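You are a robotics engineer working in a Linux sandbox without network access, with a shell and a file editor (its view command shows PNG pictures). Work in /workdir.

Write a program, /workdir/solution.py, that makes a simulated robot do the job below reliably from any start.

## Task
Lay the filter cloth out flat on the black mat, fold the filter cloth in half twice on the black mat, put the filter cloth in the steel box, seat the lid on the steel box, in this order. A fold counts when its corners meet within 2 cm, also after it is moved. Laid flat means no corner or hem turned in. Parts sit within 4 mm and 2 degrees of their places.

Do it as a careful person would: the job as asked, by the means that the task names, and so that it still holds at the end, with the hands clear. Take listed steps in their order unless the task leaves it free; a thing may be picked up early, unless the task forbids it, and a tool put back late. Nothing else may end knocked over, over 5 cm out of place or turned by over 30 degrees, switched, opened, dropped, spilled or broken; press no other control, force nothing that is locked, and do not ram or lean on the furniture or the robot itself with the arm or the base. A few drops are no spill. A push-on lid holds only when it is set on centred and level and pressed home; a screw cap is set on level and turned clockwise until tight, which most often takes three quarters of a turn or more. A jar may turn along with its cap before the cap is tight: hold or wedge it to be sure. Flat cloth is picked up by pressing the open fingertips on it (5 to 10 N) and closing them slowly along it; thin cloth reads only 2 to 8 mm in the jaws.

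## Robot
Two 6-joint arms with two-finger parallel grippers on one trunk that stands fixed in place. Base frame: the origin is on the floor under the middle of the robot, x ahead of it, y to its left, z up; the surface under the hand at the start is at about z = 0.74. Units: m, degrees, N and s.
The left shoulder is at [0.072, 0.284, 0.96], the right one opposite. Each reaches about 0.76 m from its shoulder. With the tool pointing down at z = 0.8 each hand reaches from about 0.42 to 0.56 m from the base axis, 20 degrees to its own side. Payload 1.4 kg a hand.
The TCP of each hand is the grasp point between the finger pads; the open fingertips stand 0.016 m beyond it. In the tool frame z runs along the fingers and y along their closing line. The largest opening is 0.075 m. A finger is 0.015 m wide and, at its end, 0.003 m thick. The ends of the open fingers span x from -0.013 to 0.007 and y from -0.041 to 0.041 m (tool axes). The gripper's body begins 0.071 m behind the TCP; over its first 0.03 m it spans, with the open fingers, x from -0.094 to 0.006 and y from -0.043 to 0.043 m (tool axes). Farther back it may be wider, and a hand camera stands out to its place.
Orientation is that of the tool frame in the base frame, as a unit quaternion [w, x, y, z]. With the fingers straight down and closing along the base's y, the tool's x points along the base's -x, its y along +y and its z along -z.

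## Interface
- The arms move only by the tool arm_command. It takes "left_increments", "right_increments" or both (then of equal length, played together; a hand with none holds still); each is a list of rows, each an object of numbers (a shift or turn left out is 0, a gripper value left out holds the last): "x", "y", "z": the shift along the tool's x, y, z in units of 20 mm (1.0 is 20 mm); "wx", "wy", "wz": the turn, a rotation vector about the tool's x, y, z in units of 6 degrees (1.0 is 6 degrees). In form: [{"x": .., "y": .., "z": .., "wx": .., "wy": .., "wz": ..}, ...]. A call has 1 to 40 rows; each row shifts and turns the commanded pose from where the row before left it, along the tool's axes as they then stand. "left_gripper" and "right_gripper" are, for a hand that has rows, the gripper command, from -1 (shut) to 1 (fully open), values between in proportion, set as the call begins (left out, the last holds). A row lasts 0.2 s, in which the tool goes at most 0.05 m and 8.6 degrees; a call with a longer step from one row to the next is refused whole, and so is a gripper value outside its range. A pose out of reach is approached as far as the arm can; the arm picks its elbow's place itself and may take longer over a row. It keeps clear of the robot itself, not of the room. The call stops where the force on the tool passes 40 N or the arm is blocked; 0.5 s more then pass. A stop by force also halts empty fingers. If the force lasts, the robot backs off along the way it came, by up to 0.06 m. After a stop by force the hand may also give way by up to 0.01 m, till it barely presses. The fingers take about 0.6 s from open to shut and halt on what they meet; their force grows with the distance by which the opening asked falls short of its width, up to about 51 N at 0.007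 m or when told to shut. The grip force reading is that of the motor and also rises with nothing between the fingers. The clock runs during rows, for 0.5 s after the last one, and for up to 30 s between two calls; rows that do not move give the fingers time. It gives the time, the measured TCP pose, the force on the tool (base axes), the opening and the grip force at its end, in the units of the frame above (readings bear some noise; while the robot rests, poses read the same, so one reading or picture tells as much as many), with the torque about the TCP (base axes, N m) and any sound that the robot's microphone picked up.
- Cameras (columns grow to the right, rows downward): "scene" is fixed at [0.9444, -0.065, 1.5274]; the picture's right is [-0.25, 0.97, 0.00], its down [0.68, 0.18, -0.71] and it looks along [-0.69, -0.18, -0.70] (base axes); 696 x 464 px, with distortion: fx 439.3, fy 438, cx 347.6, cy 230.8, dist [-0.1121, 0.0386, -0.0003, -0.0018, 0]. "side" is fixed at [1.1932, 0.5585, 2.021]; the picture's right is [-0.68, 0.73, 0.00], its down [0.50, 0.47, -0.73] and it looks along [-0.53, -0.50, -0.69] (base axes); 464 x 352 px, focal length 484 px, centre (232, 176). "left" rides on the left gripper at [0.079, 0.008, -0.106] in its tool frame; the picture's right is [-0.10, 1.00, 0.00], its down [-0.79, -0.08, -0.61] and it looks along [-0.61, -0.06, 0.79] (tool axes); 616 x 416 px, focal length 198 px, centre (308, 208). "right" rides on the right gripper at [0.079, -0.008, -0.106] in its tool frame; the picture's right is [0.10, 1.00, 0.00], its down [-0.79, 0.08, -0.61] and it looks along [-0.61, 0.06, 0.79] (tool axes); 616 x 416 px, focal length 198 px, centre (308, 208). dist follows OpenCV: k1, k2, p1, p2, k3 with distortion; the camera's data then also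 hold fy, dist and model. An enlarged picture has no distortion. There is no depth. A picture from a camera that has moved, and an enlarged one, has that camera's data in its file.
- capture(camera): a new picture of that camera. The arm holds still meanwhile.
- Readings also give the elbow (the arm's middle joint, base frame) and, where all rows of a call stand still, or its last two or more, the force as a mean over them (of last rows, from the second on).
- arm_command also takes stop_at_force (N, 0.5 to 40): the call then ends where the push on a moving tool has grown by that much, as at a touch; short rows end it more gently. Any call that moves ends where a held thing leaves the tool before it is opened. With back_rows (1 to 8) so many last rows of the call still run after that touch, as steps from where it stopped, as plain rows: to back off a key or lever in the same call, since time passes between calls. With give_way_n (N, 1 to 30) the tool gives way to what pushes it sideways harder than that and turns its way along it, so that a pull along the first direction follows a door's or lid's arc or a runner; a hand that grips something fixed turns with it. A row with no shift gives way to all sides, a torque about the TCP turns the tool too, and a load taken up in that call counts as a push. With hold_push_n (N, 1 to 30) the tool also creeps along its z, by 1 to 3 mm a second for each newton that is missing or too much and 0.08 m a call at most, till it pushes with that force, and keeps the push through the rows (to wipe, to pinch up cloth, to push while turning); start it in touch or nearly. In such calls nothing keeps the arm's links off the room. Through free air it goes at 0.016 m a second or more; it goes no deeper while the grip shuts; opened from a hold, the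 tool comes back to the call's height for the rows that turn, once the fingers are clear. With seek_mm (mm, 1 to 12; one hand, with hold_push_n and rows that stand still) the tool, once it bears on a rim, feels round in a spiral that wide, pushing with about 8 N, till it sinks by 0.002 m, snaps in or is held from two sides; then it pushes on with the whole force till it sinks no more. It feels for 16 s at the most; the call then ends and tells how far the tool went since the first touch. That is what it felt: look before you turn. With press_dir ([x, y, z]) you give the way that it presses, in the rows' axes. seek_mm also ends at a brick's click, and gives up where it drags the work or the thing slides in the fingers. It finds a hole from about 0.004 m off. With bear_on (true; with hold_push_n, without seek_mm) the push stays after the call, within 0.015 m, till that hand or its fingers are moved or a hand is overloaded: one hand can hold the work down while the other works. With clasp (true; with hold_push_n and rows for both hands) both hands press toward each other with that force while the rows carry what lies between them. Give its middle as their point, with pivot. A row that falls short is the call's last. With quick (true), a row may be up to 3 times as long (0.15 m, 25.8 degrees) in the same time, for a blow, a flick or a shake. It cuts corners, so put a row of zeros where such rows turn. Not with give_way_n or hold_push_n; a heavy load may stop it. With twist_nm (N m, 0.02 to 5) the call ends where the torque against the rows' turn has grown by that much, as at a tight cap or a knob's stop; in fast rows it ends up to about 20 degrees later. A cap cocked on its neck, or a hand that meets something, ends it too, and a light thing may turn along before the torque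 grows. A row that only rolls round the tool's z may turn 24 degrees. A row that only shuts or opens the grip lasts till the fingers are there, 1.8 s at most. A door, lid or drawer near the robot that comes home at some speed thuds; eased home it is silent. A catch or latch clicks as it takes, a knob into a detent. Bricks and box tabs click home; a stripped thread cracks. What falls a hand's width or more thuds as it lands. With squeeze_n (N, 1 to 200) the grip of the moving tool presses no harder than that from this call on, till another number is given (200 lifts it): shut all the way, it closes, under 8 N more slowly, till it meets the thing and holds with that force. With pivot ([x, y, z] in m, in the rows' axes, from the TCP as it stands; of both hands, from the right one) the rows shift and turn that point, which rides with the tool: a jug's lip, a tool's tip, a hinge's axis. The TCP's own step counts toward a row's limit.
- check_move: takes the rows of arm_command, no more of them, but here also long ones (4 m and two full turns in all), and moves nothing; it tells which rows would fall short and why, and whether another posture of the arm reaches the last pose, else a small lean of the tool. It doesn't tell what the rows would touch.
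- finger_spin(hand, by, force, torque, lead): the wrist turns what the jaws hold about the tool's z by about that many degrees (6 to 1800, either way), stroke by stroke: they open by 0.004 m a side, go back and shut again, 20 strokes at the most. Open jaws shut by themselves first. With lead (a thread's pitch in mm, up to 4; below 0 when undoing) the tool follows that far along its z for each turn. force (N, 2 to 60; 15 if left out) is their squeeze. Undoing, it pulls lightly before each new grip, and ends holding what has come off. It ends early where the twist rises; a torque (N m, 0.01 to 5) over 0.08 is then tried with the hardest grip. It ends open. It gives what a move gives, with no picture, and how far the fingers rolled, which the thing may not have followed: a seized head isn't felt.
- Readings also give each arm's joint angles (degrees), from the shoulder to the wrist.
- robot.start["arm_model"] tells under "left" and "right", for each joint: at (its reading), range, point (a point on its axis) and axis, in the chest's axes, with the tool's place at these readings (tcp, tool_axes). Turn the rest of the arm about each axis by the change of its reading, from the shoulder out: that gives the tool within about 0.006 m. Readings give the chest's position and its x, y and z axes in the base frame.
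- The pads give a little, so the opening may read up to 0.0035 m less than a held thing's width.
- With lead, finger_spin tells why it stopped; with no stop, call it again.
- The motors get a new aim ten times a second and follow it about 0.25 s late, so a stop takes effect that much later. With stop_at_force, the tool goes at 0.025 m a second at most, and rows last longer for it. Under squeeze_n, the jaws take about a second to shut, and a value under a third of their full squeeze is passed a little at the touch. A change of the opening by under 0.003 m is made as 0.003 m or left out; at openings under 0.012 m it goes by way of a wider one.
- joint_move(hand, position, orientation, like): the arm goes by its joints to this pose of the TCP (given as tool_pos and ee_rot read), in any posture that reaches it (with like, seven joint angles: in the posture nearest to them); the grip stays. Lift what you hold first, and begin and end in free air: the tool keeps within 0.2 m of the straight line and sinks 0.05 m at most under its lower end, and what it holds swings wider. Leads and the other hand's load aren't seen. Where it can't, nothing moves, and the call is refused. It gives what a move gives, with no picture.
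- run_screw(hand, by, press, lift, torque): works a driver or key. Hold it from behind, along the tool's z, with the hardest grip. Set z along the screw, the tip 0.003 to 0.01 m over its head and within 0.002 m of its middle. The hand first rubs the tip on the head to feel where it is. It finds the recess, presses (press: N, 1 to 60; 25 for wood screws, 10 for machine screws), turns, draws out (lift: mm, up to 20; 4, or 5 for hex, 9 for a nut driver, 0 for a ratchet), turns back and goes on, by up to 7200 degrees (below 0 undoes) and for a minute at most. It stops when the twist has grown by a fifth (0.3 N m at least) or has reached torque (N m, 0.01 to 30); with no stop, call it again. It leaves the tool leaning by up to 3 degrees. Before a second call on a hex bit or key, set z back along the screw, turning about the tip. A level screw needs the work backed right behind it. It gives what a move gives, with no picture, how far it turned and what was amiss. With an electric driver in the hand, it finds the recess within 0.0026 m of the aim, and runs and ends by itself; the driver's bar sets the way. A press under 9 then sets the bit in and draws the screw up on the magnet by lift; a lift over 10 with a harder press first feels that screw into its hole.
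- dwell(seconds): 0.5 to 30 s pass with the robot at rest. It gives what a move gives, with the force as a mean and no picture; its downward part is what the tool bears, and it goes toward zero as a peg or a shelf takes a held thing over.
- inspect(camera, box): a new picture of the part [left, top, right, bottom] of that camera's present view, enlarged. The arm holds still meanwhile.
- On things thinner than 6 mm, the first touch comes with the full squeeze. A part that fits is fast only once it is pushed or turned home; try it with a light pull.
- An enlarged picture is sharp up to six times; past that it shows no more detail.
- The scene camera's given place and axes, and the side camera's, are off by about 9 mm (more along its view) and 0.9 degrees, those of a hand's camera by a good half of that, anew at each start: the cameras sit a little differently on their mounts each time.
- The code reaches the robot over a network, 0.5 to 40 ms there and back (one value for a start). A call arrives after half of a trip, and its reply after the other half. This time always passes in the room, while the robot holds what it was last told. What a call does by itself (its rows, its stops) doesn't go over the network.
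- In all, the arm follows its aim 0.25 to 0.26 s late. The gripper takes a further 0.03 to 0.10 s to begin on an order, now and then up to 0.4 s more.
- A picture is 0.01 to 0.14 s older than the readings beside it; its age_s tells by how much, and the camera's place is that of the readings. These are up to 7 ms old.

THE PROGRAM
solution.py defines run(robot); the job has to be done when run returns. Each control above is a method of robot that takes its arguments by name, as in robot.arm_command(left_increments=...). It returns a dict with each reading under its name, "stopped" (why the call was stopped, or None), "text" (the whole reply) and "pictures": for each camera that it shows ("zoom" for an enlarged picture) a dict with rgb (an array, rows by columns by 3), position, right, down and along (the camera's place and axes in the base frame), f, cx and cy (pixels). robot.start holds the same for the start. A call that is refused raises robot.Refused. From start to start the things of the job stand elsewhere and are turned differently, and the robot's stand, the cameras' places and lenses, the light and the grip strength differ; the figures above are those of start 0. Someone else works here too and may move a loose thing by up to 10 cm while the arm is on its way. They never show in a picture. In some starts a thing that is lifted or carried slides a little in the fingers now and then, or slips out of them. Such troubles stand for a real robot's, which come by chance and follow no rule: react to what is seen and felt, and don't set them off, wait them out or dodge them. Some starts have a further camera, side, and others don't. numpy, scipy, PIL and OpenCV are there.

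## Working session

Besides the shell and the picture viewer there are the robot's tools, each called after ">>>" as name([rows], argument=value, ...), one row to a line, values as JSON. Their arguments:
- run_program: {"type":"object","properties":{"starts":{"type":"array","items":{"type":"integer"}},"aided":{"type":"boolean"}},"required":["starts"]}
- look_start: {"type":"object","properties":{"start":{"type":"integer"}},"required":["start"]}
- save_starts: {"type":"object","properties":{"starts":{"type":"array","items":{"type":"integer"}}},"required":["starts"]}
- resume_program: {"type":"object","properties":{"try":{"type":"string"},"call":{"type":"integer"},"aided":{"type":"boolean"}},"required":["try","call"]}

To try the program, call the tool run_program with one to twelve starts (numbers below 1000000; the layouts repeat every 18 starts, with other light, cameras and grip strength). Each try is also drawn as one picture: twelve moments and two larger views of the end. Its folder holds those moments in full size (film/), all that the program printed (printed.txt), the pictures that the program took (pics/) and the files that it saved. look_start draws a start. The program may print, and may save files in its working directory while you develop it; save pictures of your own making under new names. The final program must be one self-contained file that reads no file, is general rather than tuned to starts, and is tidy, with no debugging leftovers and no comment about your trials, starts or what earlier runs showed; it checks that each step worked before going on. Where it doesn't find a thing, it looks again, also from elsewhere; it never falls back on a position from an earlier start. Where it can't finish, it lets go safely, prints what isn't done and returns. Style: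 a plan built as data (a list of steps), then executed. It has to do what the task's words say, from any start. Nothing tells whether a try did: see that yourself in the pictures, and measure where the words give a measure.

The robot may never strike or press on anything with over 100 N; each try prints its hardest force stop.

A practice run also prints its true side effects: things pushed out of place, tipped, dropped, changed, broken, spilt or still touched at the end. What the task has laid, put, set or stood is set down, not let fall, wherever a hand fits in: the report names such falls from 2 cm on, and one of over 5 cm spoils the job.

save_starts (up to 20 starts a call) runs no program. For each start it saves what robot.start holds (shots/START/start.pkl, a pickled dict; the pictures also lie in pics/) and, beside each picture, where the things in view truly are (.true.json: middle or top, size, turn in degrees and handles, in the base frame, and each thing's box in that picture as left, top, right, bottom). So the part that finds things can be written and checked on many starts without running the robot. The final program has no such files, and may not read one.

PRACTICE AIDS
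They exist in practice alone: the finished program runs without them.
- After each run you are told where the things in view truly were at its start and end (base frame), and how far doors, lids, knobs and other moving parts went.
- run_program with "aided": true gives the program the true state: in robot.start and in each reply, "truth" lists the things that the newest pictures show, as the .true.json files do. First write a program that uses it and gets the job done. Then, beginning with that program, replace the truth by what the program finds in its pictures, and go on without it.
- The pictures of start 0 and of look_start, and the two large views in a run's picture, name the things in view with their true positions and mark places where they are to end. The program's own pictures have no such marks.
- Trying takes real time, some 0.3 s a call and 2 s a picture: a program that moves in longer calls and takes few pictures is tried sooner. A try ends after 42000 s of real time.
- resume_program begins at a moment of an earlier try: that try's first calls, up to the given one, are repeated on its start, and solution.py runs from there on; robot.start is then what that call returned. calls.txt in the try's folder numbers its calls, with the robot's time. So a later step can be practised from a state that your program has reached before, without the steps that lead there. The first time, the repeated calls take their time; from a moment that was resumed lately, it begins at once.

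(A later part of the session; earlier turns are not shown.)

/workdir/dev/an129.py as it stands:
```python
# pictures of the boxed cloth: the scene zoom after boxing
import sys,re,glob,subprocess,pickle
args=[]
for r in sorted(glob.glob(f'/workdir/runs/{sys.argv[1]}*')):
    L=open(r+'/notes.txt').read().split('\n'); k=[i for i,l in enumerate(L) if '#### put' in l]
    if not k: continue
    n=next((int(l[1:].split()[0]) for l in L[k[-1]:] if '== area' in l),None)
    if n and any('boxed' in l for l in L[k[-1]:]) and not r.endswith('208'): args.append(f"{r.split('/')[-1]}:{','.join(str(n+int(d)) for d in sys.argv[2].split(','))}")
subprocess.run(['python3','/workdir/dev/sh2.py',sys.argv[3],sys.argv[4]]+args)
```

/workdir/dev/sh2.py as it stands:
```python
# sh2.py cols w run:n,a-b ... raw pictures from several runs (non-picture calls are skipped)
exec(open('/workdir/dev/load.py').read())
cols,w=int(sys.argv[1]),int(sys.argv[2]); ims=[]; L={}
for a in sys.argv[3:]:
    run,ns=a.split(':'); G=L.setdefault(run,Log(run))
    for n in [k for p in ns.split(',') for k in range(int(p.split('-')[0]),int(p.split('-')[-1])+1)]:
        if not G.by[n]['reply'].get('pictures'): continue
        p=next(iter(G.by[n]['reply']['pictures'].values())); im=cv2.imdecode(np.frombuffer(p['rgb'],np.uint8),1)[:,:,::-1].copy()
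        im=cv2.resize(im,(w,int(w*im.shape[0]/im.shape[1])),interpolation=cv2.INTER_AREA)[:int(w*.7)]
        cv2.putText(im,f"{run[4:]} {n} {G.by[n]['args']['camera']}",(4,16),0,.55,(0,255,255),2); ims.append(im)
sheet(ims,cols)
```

```bash
cd /workdir && python3 dev/an129.py 054 2,3 6 320; sed -n '/#### put the cloth/,$p' runs/054_start218/notes.txt | grep -v "  stop " | cut -c1-220
```

```text
[339 382s] #### put the cloth in the box 1
[344 392s]  miss [-2, 4]
[344 392s] press r [-55. -27.] in -133 face -43 tilt 0 z-3 off -2,4 F9 step 0.0 |
[347 399s]   swept w26 lag -3 z-3.8
[349 400s]    held Straddle r sw0 op75 st0.0 ld0 sl0.85 | w26 z13 pinch 3 tool [[207, 9, 4]]
[352 409s]   snap tow-1 pic351 [[-4, -265, 11], [-1, -267, 13], [-10, -265, 16], [-5, -259, 8]] D [4, 7, 8, 10, 10, 11] tips [-286, 559, 303] [-172, -398, 13] w [182, 22]
[359 417s] == area 0.0199 open 0.260 top 0.767 [[-4, -265, 11], [-1, -267, 12], [-10, -265, 16], [-6, -259, 8]] D [4, 7, 8, 10, 10, 11]
[359 417s] boxed [147, 311, 247, 270] [1, 0, 0, 0]
[362 417s] #### seat the lid on the box 1
[362 417s] knob tilt 46
[368 422s]    before grip | true-box [253. -16.] -16.0d z-44.0 tilt 0 | thought [ 0.2 -0.4] 0.4d z-0.7 sl[-0.1 -0.4] | seen [0.1 0.6] 0.4d z-0.2 sl[ 0.3 -0.1]
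[371 427s] PRINT seat the lid on the box: the lid is not in the hand
[379 435s] == area 0.0201 open 0.260 top 0.767 [[-4, -265, 11], [-1, -267, 12], [-10, -265, 16], [-6, -259, 8]] D [4, 7, 8, 10, 10, 11]
[379 435s] knob [938, 909, 778, 791, 780]
[379 435s] #### seat the lid on the box 2
[379 435s] PRINT seat the lid on the box: the lid is out of reach
[384 440s] == area 0.0202 open 0.260 top 0.767 [[-4, -265, 11], [-1, -267, 12], [-10, -265, 16], [-6, -259, 8]] D [4, 7, 8, 10, 10, 11]
[384 440s] #### seat the lid on the box 3
[384 440s] PRINT seat the lid on the box: the lid is out of reach
[389 442s] == area 0.0202 open 0.260 top 0.767 [[-4, -265, 11], [-1, -267, 12], [-10, -265, 16], [-6, -259, 8]] D [4, 7, 8, 10, 10, 11]
[389 442s] #### seat the lid on the box 4
[389 442s] PRINT seat the lid on the box: the lid is out of reach
[394 444s] == area 0.0202 open 0.260 top 0.767 [[-4, -265, 11], [-1, -267, 12], [-10, -265, 16], [-6, -259, 8]] D [4, 7, 8, 10, 10, 11]
[394 444s] #### seat the lid on the box 5
[394 444s] PRINT seat the lid on the box: the lid is out of reach
[399 446s] == area 0.0203 open 0.260 top 0.767 [[-4, -265, 11], [-1, -267, 12], [-10, -265, 16], [-6, -259, 8]] D [4, 7, 8, 10, 10, 11]
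[399 446s] #### seat the lid on the box 6
[399 446s] PRINT seat the lid on the box: the lid is out of reach
[404 448s] == area 0.0202 open 0.260 top 0.767 [[-4, -265, 11], [-1, -267, 12], [-10, -265, 16], [-6, -259, 8]] D [4, 7, 8, 10, 10, 11]
[404 448s] #### seat the lid on the box 7
[404 448s] PRINT seat the lid on the box: the lid is out of reach
[409 450s] == area 0.0203 open 0.260 top 0.767 [[-4, -265, 11], [-1, -267, 12], [-10, -265, 16], [-6, -259, 8]] D [4, 7, 8, 10, 10, 11]
[409 450s] #### seat the lid on the box 8
[409 450s] PRINT seat the lid on the box: the lid is out of reach
[414 452s] == area 0.0202 open 0.260 top 0.767 [[-4, -265, 11], [-1, -267, 12], [-10, -265, 16], [-6, -259, 8]] D [4, 7, 8, 10, 10, 11]
[414 452s] LEFT UNDONE ['seat the lid on the box']
```

```bash
cd /workdir; ls; ls src dev | head -300; wc -l src/*
```

```text
dev
pics
runs
shots
solution.py
src
start0
dev:
an1.py
an10.py
an100.py
an101.py
an102.py
an103.py
an104.py
an105.py
an106.py
an107.py
an108.py
an109.py
an11.py
an110.py
an111.py
an112.py
an113.py
an114.py
an115.py
an12.py
an120.py
an121.py
an122.py
an123.py
an124.py
an125.py
an126.py
an127.py
an128.py
an129.py
an13.py
an130.py
an131.py
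an132.py
an133.py
an134.py
an135.py
an136.py
an14.py
an15.py
an16.py
an17.py
an18.py
an19.py
an2.py
an20.py
an21.py
an22.py
an23.py
an24.py
an25.py
an26.py
an27.py
an28.py
an29.py
an3.py
an30.py
an31.py
an32.py
an33.py
an34.py
an35.py
an36.py
an37.py
an38.py
an4.py
an40.py
an41.py
an42.py
an43.py
an44.py
an45.py
an46.py
an47.py
an48.py
an49.py
an5.py
an50.py
an51.py
an52.py
an53.py
an54.py
an55.py
an56.py
an57.py
an58.py
an59.py
an6.py
an60.py
an61.py
an62.py
an63.py
an64.py
an65.py
an66.py
an67.py
an68.py
an69.py
an7.py
an70.py
an71.py
an72.py
an73.py
an74.py
an75.py
an76.py
an77.py
an78.py
an79.py
an8.py
an80.py
an81.py
an82.py
an83.py
an84.py
an85.py
an86.py
an87.py
an88.py
an89.py
an9.py
an90.py
an91.py
an92.py
an93.py
an94.py
an95.py
an96.py
an97.py
an98.py
an99.py
base0.py
build.py
caldata.pkl
calls.py
calres.pkl
cond.py
cross.pkl
dry.py
dry15.py
dry16.py
dry18.py
dry19.py
dry20.py
dry21.py
dry22.py
e1.py
e200.py
ed.py
f1feas.py
f2c
f2l.py
f2views.pkl
fake.py
fc
folds.pkl
harness.py
i_box_swing.py
k1.py
k2.py
k3.py
k4.py
k5.py
k6.py
k7.py
k8.py
k9.py
kin.py
last.sh
lay.py
limits.pkl
load.py
m_scene0.png
m_scene1.png
m_scene2.png
mean_left.png
mean_right.png
mont.py
multi.pkl
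open_a.pkl
open_b.pkl
open_c.pkl
order.py
p1.py
p2.py
p3.py
pl.py
pl2.py
pn.py
q1.py
q2.py
q3.py
q4.py
q5.py
q6.py
scoops.pkl
sh.py
sh2.py
shp.py
sol_030.py
solution_x17.py
src_026
src_029
src_030
src_032
src_033
src_034
src_035
src_036
src_037
src_038
src_039
src_040
src_041
src_048
src_053
src_054
src_corner_folds
src_hang_f2
t.png
t1.png
t2.png
tile.py
tips.pkl
tk.py
tk2.py
tow.py
tr.py
vis0.py
x1.py
x10.py
x11.py
x12.py
x13.py
x14.py
x15.py
x16.py
x17.py
x18.py
x19.py
x2.py
x20.py
x21.py
x22.py
x23.py
x24.py
x25.py
x26.py
x27.py
x28.py
x29.py
x3.py
x30.py
x31.py
x32.py
x33.py
x34.py
x35.py
x36.py
x4.py
x5.py
x6.py
x7.py
x8.py
x9.py
xc.py
xh.py
xk.py
xl.py
xp.py
xs.py
xt.py

src:
a_geometry.py
b_pictures.py
c_survey.py
d_motion.py
e_setup.py
f_cloth_vision.py
f_steel_vision.py
g_cloth_hands.py
h_cloth_steps.py
i_box.py
j_lid.py
y_job.py
z_run.py
   150 src/a_geometry.py
   173 src/b_pictures.py
   167 src/c_survey.py
   379 src/d_motion.py
    53 src/e_setup.py
   188 src/f_cloth_vision.py
   173 src/f_steel_vision.py
   346 src/g_cloth_hands.py
   461 src/h_cloth_steps.py
    52 src/i_box.py
   228 src/j_lid.py
   104 src/y_job.py
    11 src/z_run.py
  2485 total
```

View /workdir/dev/t.png

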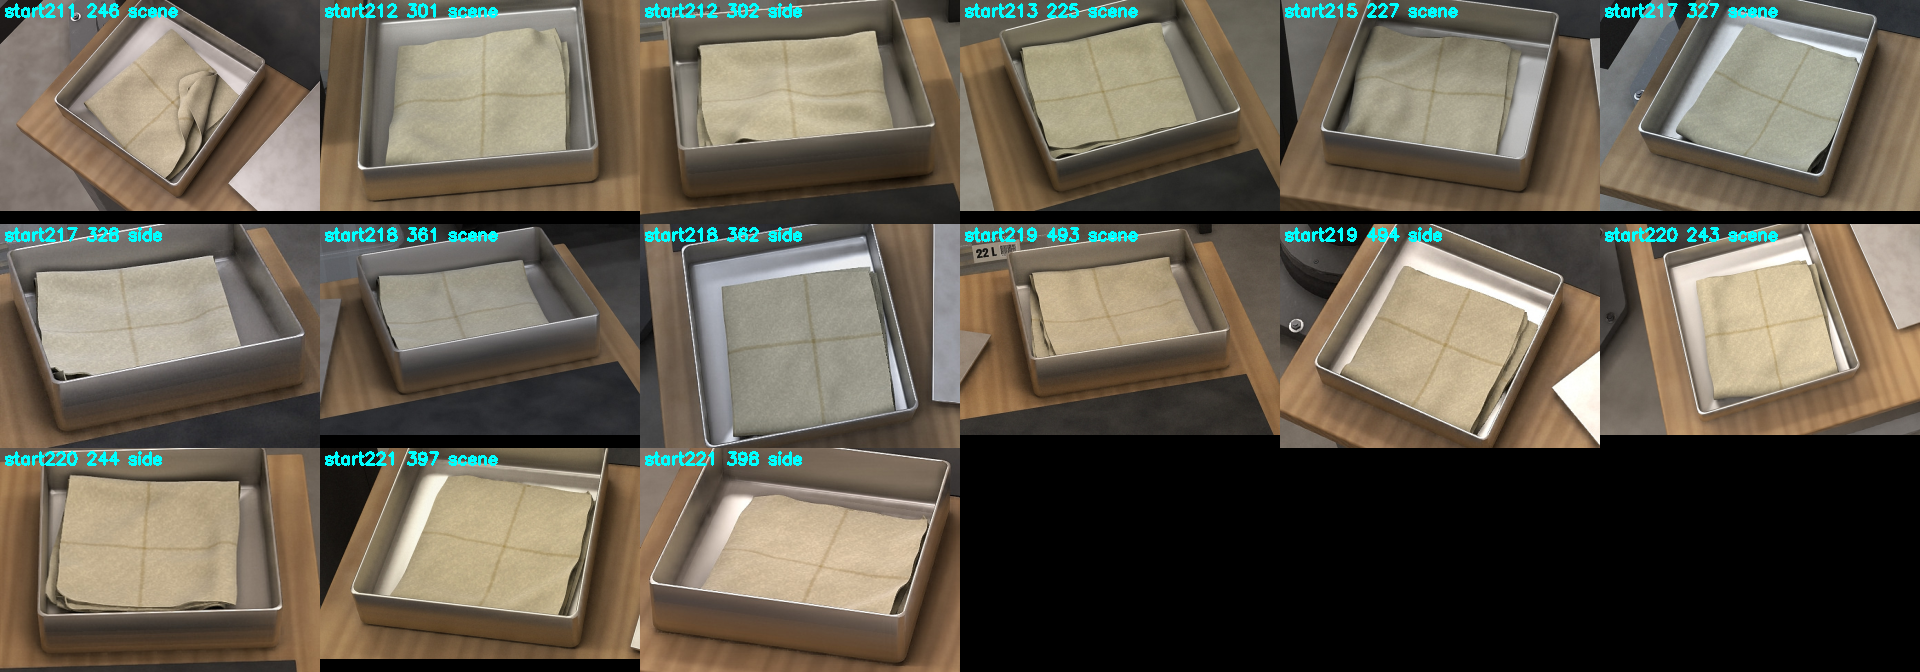

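```bash
cd /workdir; cat src/h_cloth_steps.py
```

```text
# ---------------------------------------------------------------- spreading

LAYING = ((0.3, 0.295, 85, -35), (0.2, 0.19, 70, -5), (0.11, 0.09, 45, 20), (0.05, 0.035, 20, 40), (0, 0.014, 0, 50))
STRAIGHTENING = ((0.008, 0.035, 20), (0.045, 0.075, 40), (0.09, 0.085, 40), (0.048, 0.072, 40), (0.016, 0.036, 40),
                 (0.007, 0.022, 40))
MOST_MENDS = 2
SHOVELLING = ((0.03, 0.04, -30), (0.03, 0.004, -30), (-0.03, 0.004, -30), (-0.04, 0.03, -30))


class Site:
    """Where the cloth is to lie: its middle, and the way that leads from its near hem to its far one."""

    def __init__(self, middle, ahead):
        self.middle, self.ahead, self.left = np.array(middle), direction(ahead), left_of(direction(ahead))

    def xy(self, ahead, left=0.0):
        return self.middle + ahead * self.ahead + left * self.left


def choose_site(rig):
    between = (rig.left.foot + rig.right.foot)[:2] / 2
    near, rightmost = (between[0] + 0.245, 0.012) if between[0] > -0.45 else (-0.205, 0.025)
    return Site((near + CLOTH_SIDE / 2, np.clip(between[1], rightmost, 0.03)), 0.0)


class Hold:
    """A corner in the jaws, and how the hand must turn to lay the cloth ahead of it on the site."""

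    def __init__(self, scoop, toward, site):
        self.scoop, self.hand, self.hem = scoop, scoop.hand, scoop.hem(toward)
        self.yaw = heading(toward) - self.hem + wrap(heading(-side_of(self.hand) * site.left) - heading(toward))
        self.flips = direction(heading(scoop.bisector) + self.yaw) @ site.ahead < 0

    def joints(self, tip, share, steep, bend, guess):
        """For the cloth turned so far to the site, falling away ahead so steeply and bent so at the fingertips."""
        over, bend = (np.pi - steep, -bend) if self.flips else (steep, bend)
        yaw = share * self.yaw
        return self.hand.reach(tip, self.scoop.carrying(self.hem, yaw, over, bend), guess,
                               np.r_[direction(self.hem + yaw), 0])

    def strain(self, site):
        """How far the wrist would fall short of keeping the hem untwisted."""
        lying = self.scoop.facing + self.yaw - self.flips * side_of(self.hand) * np.pi / 2
        hanging = lying + side_of(self.hand) * np.pi / 4
        rolls = [facing - self.hand.outward(site.xy(ahead, side_of(self.hand) * 0.14))
                 for facing, ahead in ((hanging, 0.2), (lying, -0.15))]
        return sum((max(abs(roll) - rad(112), 0) / rad(60)) ** 2 for roll in rolls)


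def best_pair(job, corners, limit):
    """The cheapest scoops of two corners, by the left hand and the right, that keep the arms apart."""
    def cost(hold):
        return hold.scoop.cost + min(hold.strain(job.site), 2.5) + 2 * (nearly_open and not hold.flips)

    nearly_open = job.cloth.area > 0.7 * CLOTH_SIDE ** 2
    choices = [[(cost(Hold(s, other.xy - corner.xy, job.site)), s) for s in scoop_options(hand, corner)]
               for hand, corner, other in zip(job.rig.hands, corners, corners[::-1])]
    pairs = sorted(((a + b, s, t) for a, s in choices[0] for b, t in choices[1]), key=lambda pair: pair[0])
    return next(((cost, [s, t]) for cost, s, t in pairs if cost < limit and gap_between(s.balls, t.balls) > 0.03),
                (np.inf, None))


def shunning(corner, shunned):
    return sum(cost for xy, cost in shunned if norm(corner.xy - xy) < 0.03)


def choose_hem(job):
    """Scoops for the two pointed places of the outline that most likely span a whole hem."""
    def corner_cost(corner):
        return min(corner.doubt, 12) / 4 + min(corner.blunt / 0.012, 1) + shunning(corner, job.shunned)

    outline = job.cloth
    pairs = [(corner_cost(a) + corner_cost(b) + abs(norm(a.xy - b.xy) - CLOTH_SIDE + 0.01) / 0.04
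              + min(outline.bulge(a.xy, b.xy) / 0.03, 2), a, b)
             for a, b in permutations(outline.corners, 2)
             if norm(a.xy - b.xy) > 0.18 and unit(a.xy - b.xy) @ job.site.left > -0.35]
    best = (np.inf, None)
    for cost, *corners in sorted(pairs, key=lambda pair: pair[0]):
        extra, scoops = best_pair(job, corners, 2 * (best[0] - cost)) if cost < best[0] else (0, None)
        if scoops:
            best = (cost + extra / 2, scoops)
    note('hem cost', float(best[0]))
    return best[1]


def choose_corner(rig, outline, shunned):
    """A scoop, by the left hand if it can, of the place of the outline that is most likely a corner."""
    options = [(min(corner.doubt, 30) / 3 + scoop.cost + 4 * (hand is rig.right) + 2 * shunning(corner, shunned), scoop)
               for corner in outline.corners for hand in rig.hands for scoop in scoop_options(hand, corner)[:1]]
    return [min(options, key=lambda option: option[0])[1]] if options else None


def trail_out(rig, site, hand):
    """Hang the cloth by one corner and trail it over the mat, which brings its other corners out."""
    side = side_of(hand)
    start, end = site.xy(0.14, 0.02 - 0.17 * side), site.xy(-0.11, 0.03 + 0.16 * side)
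    facing = hand.outward(site.middle)
    rise = [upright(hand, at((hand.tip[:2] + start) / 2, 0.28)), upright(hand, at(start, 0.46), facing)]
    fall = [upright(hand, at(start + share * (end - start), height), facing)
            for share, height in ((0.14, 0.39), (0.8, 0.09), (1, 0.012))]
    if rig.line({hand: rise}, speed=0.25) and rig.line({hand: fall}, speed=0.18):
        let_go(rig, [hand], 0.03)


def hang_and_lay(rig, site, scoops):
    """Lift the cloth by two places, draw it taut, and lay it out toward the robot; how the hands hold it."""
    left, right = rig.hands
    holds = [Hold(s, t.xy - s.xy, site) for s, t in (scoops, scoops[::-1])]
    middle, across = (left.tip + right.tip)[:2] / 2, (left.tip - right.tip)[:2]
    swing, span = wrap(heading(site.left) - heading(across)), norm(across)
    front = max(0.01 - CLOTH_SIDE / 2, 0.033 - MAT_HALF[0] - site.middle @ site.ahead)
    top = site.xy(front + 0.34)

    def lead(stops, **options):
        routes = {hand: [hand.q] for hand in rig.hands}
        for xy, width, height, share, steep, bend in stops:
            way = direction(heading(across) + share * swing)
            for hold in holds:
                tip = at(xy + side_of(hold.hand) * width / 2 * way, height)
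                routes[hold.hand].append(hold.joints(tip, share, steep(hold), bend(hold), routes[hold.hand][-1]))
        if not rig.line({hand: route[1:] for hand, route in routes.items()}, **options):
            raise Failed('a corner was lost on the way')

    def rising(share):
        return (lambda hold: np.pi / 2 * (2 - share if hold.flips else share),
                lambda hold: (1 - share) * np.pi / 2 * (-1 if hold.flips else 1) - share * rad(45))

    def fixed(steep, bend):
        return lambda hold: rad(steep), lambda hold: rad(bend)

    lead([(middle + share ** 2 * (top - middle), max(0.96 * span, share * 0.2), 0.02 + 0.32 * share ** 0.7, share,
           *rising(share ** 0.6)) for share in (0.1, 0.25, 0.5, 0.75, 1)], speed=0.22)
    for _ in range(8):
        span = norm(left.tip - right.tip)
        lead([(top, span + 0.03, 0.34, 1, *rising(1))], speed=0.05)
        if norm(left.tip - right.tip) < span + 0.018:
            break
    span = norm(left.tip - right.tip)
    note('taut', float(span), 'flips', [h.flips for h in holds], [round(np.degrees(h.yaw)) for h in holds])
    aside = np.array([max(-0.13 - site.xy(front)[0], 0.02), 0.035]) * (span > CLOTH_SIDE + 0.035)
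    lead([(site.xy(front + ahead) + aside * (1 - ahead / 0.3), span + 0.008, height, 1, *fixed(steep, bend))
          for ahead, height, steep, bend in LAYING], speed=0.16)
    stage('laid', scoops)
    return holds


def flaw(outline, site):
    """How far the outline is from the whole square lying on the mat; under 1, no hem is turned in."""
    if outline.area < 0.8 * CLOTH_SIDE ** 2:
        return np.inf
    quad = outline.quad(site.ahead)
    sides = [(a.xy, b.xy, 0.028 + 1.3 * max(a.blunt, b.blunt)) for a, b in zip(quad, quad[1:] + quad[:1])]
    note('quad', 'sides', np.array([norm(a - b) for a, b, _ in sides]), 'bulge', np.array([outline.bulge(*side) for side in sides]), 'blunt', np.array([c.blunt for c in quad]), 'angle', [round(np.degrees(c.angle)) for c in quad])
    return max([(1 - outline.area / CLOTH_SIDE ** 2) / 0.04]
               + [max(c.blunt / 0.042, (np.abs(c.xy) - MAT_HALF).max() / 0.02) for c in quad]
               + [max((CLOTH_SIDE - norm(a - b)) / 0.016, outline.bulge(a, b, skip) / 0.012) for a, b, skip in sides])


def missing_tip(job, corner):
    """How much of the corner's tip is missing, judged by how wide it ends in enlarged pictures."""
    rig, spot, missing = job.rig, [at(corner.xy + 0.025 * corner.inward)], []
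    for view in [rig.zoom(view, spot, 0.065) for view in job.views if view.camera in HANDS] + rig.fixed_views(spot, 0.065):
        points = cloth_outline([view]).points - corner.xy
        points = points[norm(points, axis=1) < 0.035]
        if len(points) > 30:
            depth, aside = points @ corner.inward, points @ left_of(corner.inward)
            missing.append(np.mean([np.ptp(aside[depth < depth.min() + cut]) / 2 - cut for cut in (0.002, 0.004, 0.006)]))
    stage_tip(job, corner, missing)
    return np.median(missing) if missing and corner.blunt < 0.016 else corner.blunt


def mends(job, corner):
    return sum(norm(corner.xy - xy) < 0.06 for xy in job.mended)


def turned_tips(job):
    """The corners of the open cloth whose tips stand up or are turned in, the near ones first."""
    if job.tips is None:
        quad = job.cloth.quad(job.site.ahead)
        missing = [missing_tip(job, corner) for corner in quad]
        short = [max(part, corner.blunt - 0.005) for corner, part in zip(quad, missing)]
        slack = 0.0007 * job.tries[flatten_tips]
        job.tips = [quad[k] for k in (0, 3, 1, 2)
                    if missing[k] > 0.0072 + slack or k in (0, 3) and not mends(job, quad[k]) and short[k] > 0.0052 + slack]
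    return job.tips


def lies_open(job):
    return flaw(job.cloth, job.site) < min(0.8 + 0.05 * job.tries[spread_cloth], 1.3)


def lies_flat(job):
    return lies_open(job) and not turned_tips(job)


def lay_by(job, scoops):
    """Take the cloth by these two places and lay it out; whether it could be taken."""
    rig, site = job.rig, job.site
    if not take(rig, scoops, 0.035):
        return False
    doubled = [hold for hold in hang_and_lay(rig, site, scoops) if hold.hand.width > DOUBLED]
    job.mended, job.shovelled = MOST_MENDS * [hold.hand.tip[:2] for hold in doubled if not hold.flips], False
    job.shunned = [(hand.tip[:2], 1.0) for hand in rig.hands]
    let_go(rig, rig.hands)
    return True


def spread_cloth(job):
    """One round of spreading: lay the cloth out by a hem or, where none shows, trail it out by a corner."""
    rig, site, outline = job.rig, job.site, job.cloth
    if not len(outline.points):
        raise Failed('the cloth is not in view')
    heap = outline.area < 0.035 and np.ptp(outline.points, axis=0).max() < 0.27 or outline.middle[1] > 0.2
    stuck = job.lays >= 3 and outline.area < 0.9 * CLOTH_SIDE ** 2
    scoops = not heap and not stuck and choose_hem(job) or choose_corner(rig, outline, job.shunned)
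    if not scoops or job.misses >= 3:
        hand, job.shunned, job.lays, job.misses = pinch_anywhere(rig, outline), [], 0, 0
        return hand and trail_out(rig, site, hand)
    if len(scoops) == 2 and lay_by(job, scoops):
        job.lays, job.misses = job.lays + 1, 0
    elif len(scoops) == 1 and take(rig, scoops, 0.035):
        trail_out(rig, site, scoops[0].hand)
        job.shunned, job.lays, job.misses = [], 0, 0
    else:
        job.shunned, job.misses = job.shunned + [(scoop.xy, 3.0) for scoop in scoops], job.misses + 1


def straighten_tip(job, corner):
    """Scoop up a tip that is turned up and in, let the cloth's weight bend it back, and lay it down again."""
    rig = job.rig
    options = [scoop for hand in rig.hands for scoop in scoop_options(hand, corner, kind=TipScoop)]
    scoop = min(options, key=lambda scoop: scoop.cost, default=None)
    job.mended.append(corner.xy)
    if not scoop or not take(rig, [scoop], 0.025):
        raise Failed('the tip cannot be taken')
    doubled = scoop.hand.width > DOUBLED
    rig.line({scoop.hand: scoop.lifting(STRAIGHTENING)}, speed=0.12)
    stage('mended', [scoop])
    let_go(rig, [scoop.hand])
    if doubled and not job.shovelled:
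        job.shovelled = True
        stage_snap('before shovel', scoop.hand)
        rig.line({scoop.hand: scoop.lifting(SHOVELLING)}, speed=0.07, openings={scoop.hand: 0.0})


def turn_over(job):
    """Lay the open cloth out anew by its far corners."""
    scoops = best_pair(job, job.cloth.quad(job.site.ahead)[1:3], np.inf)[1] or choose_hem(job)
    if not scoops or not lay_by(job, scoops):
        raise Failed('the cloth cannot be turned over')


def flatten_tips(job):
    """Straighten a near tip; one that is far or tucked under is got at by turning the cloth over."""
    for corner in turned_tips(job):
        near = (corner.xy - job.cloth.middle) @ job.site.ahead < 0
        if near and mends(job, corner) < MOST_MENDS:
            return straighten_tip(job, corner)
    return turn_over(job)


# ---------------------------------------------------------------- folding

End = namedtuple('End', 'xy inward')
HANG_HEIGHT = 0.178
SAGGING = np.array([1, 1.06])
TRAILING = ((0.255, 0.164, -5, 45), (0.23, 0.148, -5, 42), (0.175, 0.135, -5, 40), (0.12, 0.113, -5, 40),
            (0.072, 0.08, -5, 45), (0.025, 0.03, 0, 48), (0, 0.012, 0, 50))


def line_ends(job, along):
    """The two ends of the printed line that halves the cloth and runs about that way, the one behind first."""
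    along, middle = job.cloth.squared(along), cv2.minAreaRect(np.float32(job.cloth.points))[0]
    half = np.ptp(job.cloth.points @ along) / 2
    places = [printed_line(job.views, middle - half * way, way, (0.02, 0.06), LAYER, 0.025) for way in (along, -along)]
    if any(xy is None for xy in places):
        raise Failed('the line to fold on does not show')
    along = unit(places[1] - places[0])
    return [End(job.cloth.crossing(xy, along), way) for xy, way in zip(places, (along, -along))]


def line_pinch(hand, end, ahead, tilt):
    """A pinch of this end of the line, the fingers pointing ahead by this tilt at least; or None."""
    options = scoop_options(hand, end, 1, (tilt,), (0,), LinePinch)
    return next((pinch for pinch in options if direction(pinch.facing) @ ahead > 0), None)


def lead_line(rig, grips, way, stops, speed):
    """Lead the pinches through stops that give each its place, its height and how far it points against the way."""
    routes = {grip.hand: [grip.hand.q] for grip in grips}
    for stop in stops:
        for grip, (xy, height, trailing) in zip(grips, stop):
            axes = tipped(way, rad(trailing)) @ about_z(wrap(heading(way) - heading(grip.inward), np.pi)) @ grip.axes
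            routes[grip.hand].append(grip.hand.reach(at(xy, height), axes, routes[grip.hand][-1], np.r_[left_of(way), 0]))
    went = rig.line({hand: route[1:] for hand, route in routes.items()}, speed)
    if not went and len(stops) > 1 or min(hand.width for hand in routes) < HOLDING:
        raise Failed('the cloth was lost on the way')


def folding_place(job):
    """Where the middle of the cloth is to lie once folded: ahead between the arms, and clear of the box."""
    site, between = job.site, (job.rig.left.foot + job.rig.right.foot)[:2] / 2
    clear = np.clip(0.333 - (between - job.box.middle) @ site.left, 0, 0.05)
    return site.xy(-0.003, (between - site.middle) @ site.left + clear)


def line_grips(job):
    """The side that the cloth is best laid down toward, and the near and the far pinch for that."""
    rig, ahead, place = job.rig, job.site.ahead, folding_place(job)
    near_end, far_end = line_ends(job, ahead)
    plans = []
    for hand in rig.hands:
        grips = [line_pinch(rig.other(hand), near_end, ahead, 6), line_pinch(hand, far_end, ahead, 36)]
        cost = norm(far_end.xy - hand.foot[:2]) + 2 * norm(place - hand.foot[:2]) - 10 * limp_side(job, side_of(hand))
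        plans += [(cost, side_of(hand), grips)] if all(grips) else []
    if not plans:
        raise Failed('the line is out of reach')
    return min(plans, key=lambda plan: plan[0])[1:]


def limp_side(job, side):
    """Whether the near corner on this side lies on the limp diagonal, whose tips are the easier to get under."""
    return side * sum(twill(view, job.cloth, job.site.ahead) for view in job.views if view.camera not in HANDS) <= 0


def lies_ready(job):
    """Whether the cloth lies flat, and so that the first fold can bring a limp corner lowest."""
    if not lies_flat(job):
        return False
    with suppress(Failed):
        return job.tries[turn_over] >= 2 or limp_side(job, line_grips(job)[0])
    return True


def draw_even(rig, hand, place):
    """Draw the top layer toward the fold here, as it comes to lie too far out where the fingers stood upright."""
    for stroke in scoop_options(hand, place, 2, (0,), (0,), Stroke)[:1]:
        rig.travel({hand: stroke.pose(0.04)})
        stage_stroke(stroke)
        touch_down(rig, [stroke])
        stroke.draw(rig, 0.007)


def fold_once(job):
    """Lift the cloth by its middle line, so that both halves hang from it, and lay them down on one side."""
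    rig, ahead, (side, (near, far)) = job.rig, job.site.ahead, line_grips(job)
    grips, way, job.hem_side, job.setbacks = [near, far], side * job.site.left, -side, 0
    note('  limp', limp_side(job, 1), stage_limpness(job) > 0, 'hem', job.hem_side, 'plans', 1)
    if not take(rig, [far], 0.015):
        raise Failed('the line cannot be taken')
    lead_line(rig, [far], way, [[(far.pinch, 0.02, 40)]], 0.1)
    if not take(rig, [near], 0.015):
        raise Failed('the line cannot be taken')
    start = np.array([near.pinch, far.pinch])
    end = folding_place(job) + CLOTH_SIDE / 4 * way
    halves = np.outer([-0.5, 0.5], ahead)
    top = end - TRAILING[0][0] * way + norm(start[1] - start[0]) * halves
    lead_line(rig, grips, way, [zip(start + share * (top - start), rise * HANG_HEIGHT * SAGGING, (-12, 42))
                                for share, rise in ((0.05, 0.4), (0.25, 0.8), (0.5, 1), (0.9, 1))], 0.16)
    lead_line(rig, grips, way, [zip(top + 0.02 * halves, TRAILING[0][1] * SAGGING, TRAILING[0][2:])], 0.05)
    span = (far.hand.tip - near.hand.tip)[:2] @ ahead + 0.004
    note('  span', np.array([norm(start[1] - start[0]), span]))
    stage('hanging', grips, 0.17)
    lead_line(rig, grips, way, [zip(end - back * way + span * halves, height * SAGGING, trailing)
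                                for back, height, *trailing in TRAILING[1:]], 0.12)
    stage('laid', grips, 0.17)
    spot = near.hand.tip[:2] + 0.02 * ahead - 0.045 * way
    let_go(rig, rig.hands)
    draw_even(rig, near.hand, End(spot, way))


FOLD_INSETS = {True: np.array([0.0075, 0.015]), False: np.array([0.014, 0.0185])}
FOLD_ARC = ((0.045, 0.075), (0.12, 0.21), (0.3, 0.35), (0.5, 0.39), (0.68, 0.33), (0.83, 0.2), (0.95, 0.06), (1, 0))


def fold_route(scoop, other, end, arc=FOLD_ARC):
    """Joint angles that carry a scooped corner over to this place, and how badly the arm manages that."""
    hand, hem = scoop.hand, scoop.hem(other.xy - scoop.xy)
    along = direction(hem)
    start = scoop.pinch - 0.004 * scoop.inward
    route, strain = [scoop.q], 0.0
    for share, rise in arc:
        tip = at(start + share * (end - start), 0.015 + rise * norm(end - start))
        over = np.pi - 2 * np.arctan2(rise, share)
        relief = turn([0, scoop.tilt * (0.35 * np.sin(over) + 0.3 * over / np.pi), 0])
        axes = scoop.carrying(hem, 0, over, np.pi / 2 - over * 135 / 180) @ relief
        route.append(hand.reach(tip, axes, route[-1], np.r_[along, 0]))
        place, actual = hand.pose(route[-1])
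        strain = max(strain, norm(place - tip) / 0.002 + norm((axes.T - actual.T) @ np.r_[along, 0]) / 0.3)
    return route[1:], strain + norm(turn_vector(axes.T @ actual)) / rad(30)


def plan_fold(rig, corners, goals):
    """The cost and the scoops, by the left hand and the right, that best carry the corners onto the goals."""
    choices = []
    for hand, corner, other, goal in zip(rig.hands, corners, corners[::-1], goals):
        choices.append([])
        for scoop in scoop_options(hand, corner, 2, (0, 24), (0,)) or scoop_options(hand, corner, 2):
            route, strain = fold_route(scoop, other, goal, FOLD_ARC[1::2])
            stops = np.array([scoop.pose(HOVER), scoop.q] + route)
            between = interp1d(range(len(stops)), stops, axis=0)(np.linspace(0, len(stops) - 1, 2 * len(stops) - 1))
            choices[-1].append((scoop.cost + strain, scoop, [hand.balls(q) for q in between]))
    plans = [(a + b + max(0.03 - min(map(gap_between, left_balls, right_balls)), 0) / 0.005, [s, t])
             for a, s, left_balls in choices[0] for b, t, right_balls in choices[1]]
    return min(plans, key=lambda plan: plan[0], default=(np.inf, None))


def folded_corners(job):
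    """The corners of the folded cloth, near-left, far-left, far-right and near-right, with the ways into them."""
    ahead = job.cloth.squared(job.site.ahead)
    return [End(corner.xy, -unit(a * ahead + b * left_of(ahead)))
            for corner, (a, b) in zip(job.cloth.quad(ahead), QUADRANTS)]


def fold_again(job):
    """Scoop up the two far corners and carry them over onto the near ones."""
    rig, ahead = job.rig, job.cloth.squared(job.site.ahead)
    near_left, far_left, far_right, near_right = folded_corners(job)
    goals = [corner.xy + FOLD_INSETS[side == job.hem_side] @ [ahead, -side * left_of(ahead)]
             for corner, side in ((near_left, 1), (near_right, -1))]
    cost, scoops = plan_fold(rig, (far_left, far_right), goals)
    note('fold plan', float(cost), *goals)
    if not scoops:
        raise Failed('the corners are out of reach')
    loose = scoops[job.hem_side < 0]
    loose.thinnest = DOUBLED
    if not take(rig, scoops, 0.02):
        raise Failed('the corners cannot be taken')
    routes = {s.hand: fold_route(s, t, goal)[0] for s, t, goal in zip(scoops, scoops[::-1], goals)}
    lifted = rig.line({hand: route[:2] for hand, route in routes.items()}, speed=0.12)
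    if not lifted or left_behind(rig, loose, 0.13):
        lay_back(rig, scoops)
        raise Spoilt('a layer was left behind')
    if not rig.line({hand: route[2:] for hand, route in routes.items()}, speed=0.12):
        raise Spoilt('a corner was lost on the way')
    rig.settle(rig.hands)
    stage_fold('end', scoops)
    let_go(rig, rig.hands)


def has_shape(outline, short, long):
    """Whether the outline fills a rectangle with these sides; a flap that is off makes it wider or leaves it gaps."""
    if not len(outline.points):
        return False
    sides = sorted(cv2.minAreaRect(np.float32(outline.points))[1])
    note('shape', np.array(sides), 'fill', outline.area / (short * long))
    return sides[0] < short + 0.012 and sides[1] < 1.04 * long + 0.009 and outline.area > 0.84 * short * long


def on_mat(outline):
    return (np.abs(outline.middle) < MAT_HALF).all()


def folded_once(job):
    return job.setbacks < 3 and has_shape(job.cloth, CLOTH_SIDE / 2, CLOTH_SIDE) and on_mat(job.cloth)


def folded_twice(job):
    return job.setbacks < 3 and has_shape(job.cloth, CLOTH_SIDE / 2, CLOTH_SIDE / 2) and on_mat(job.cloth)
```

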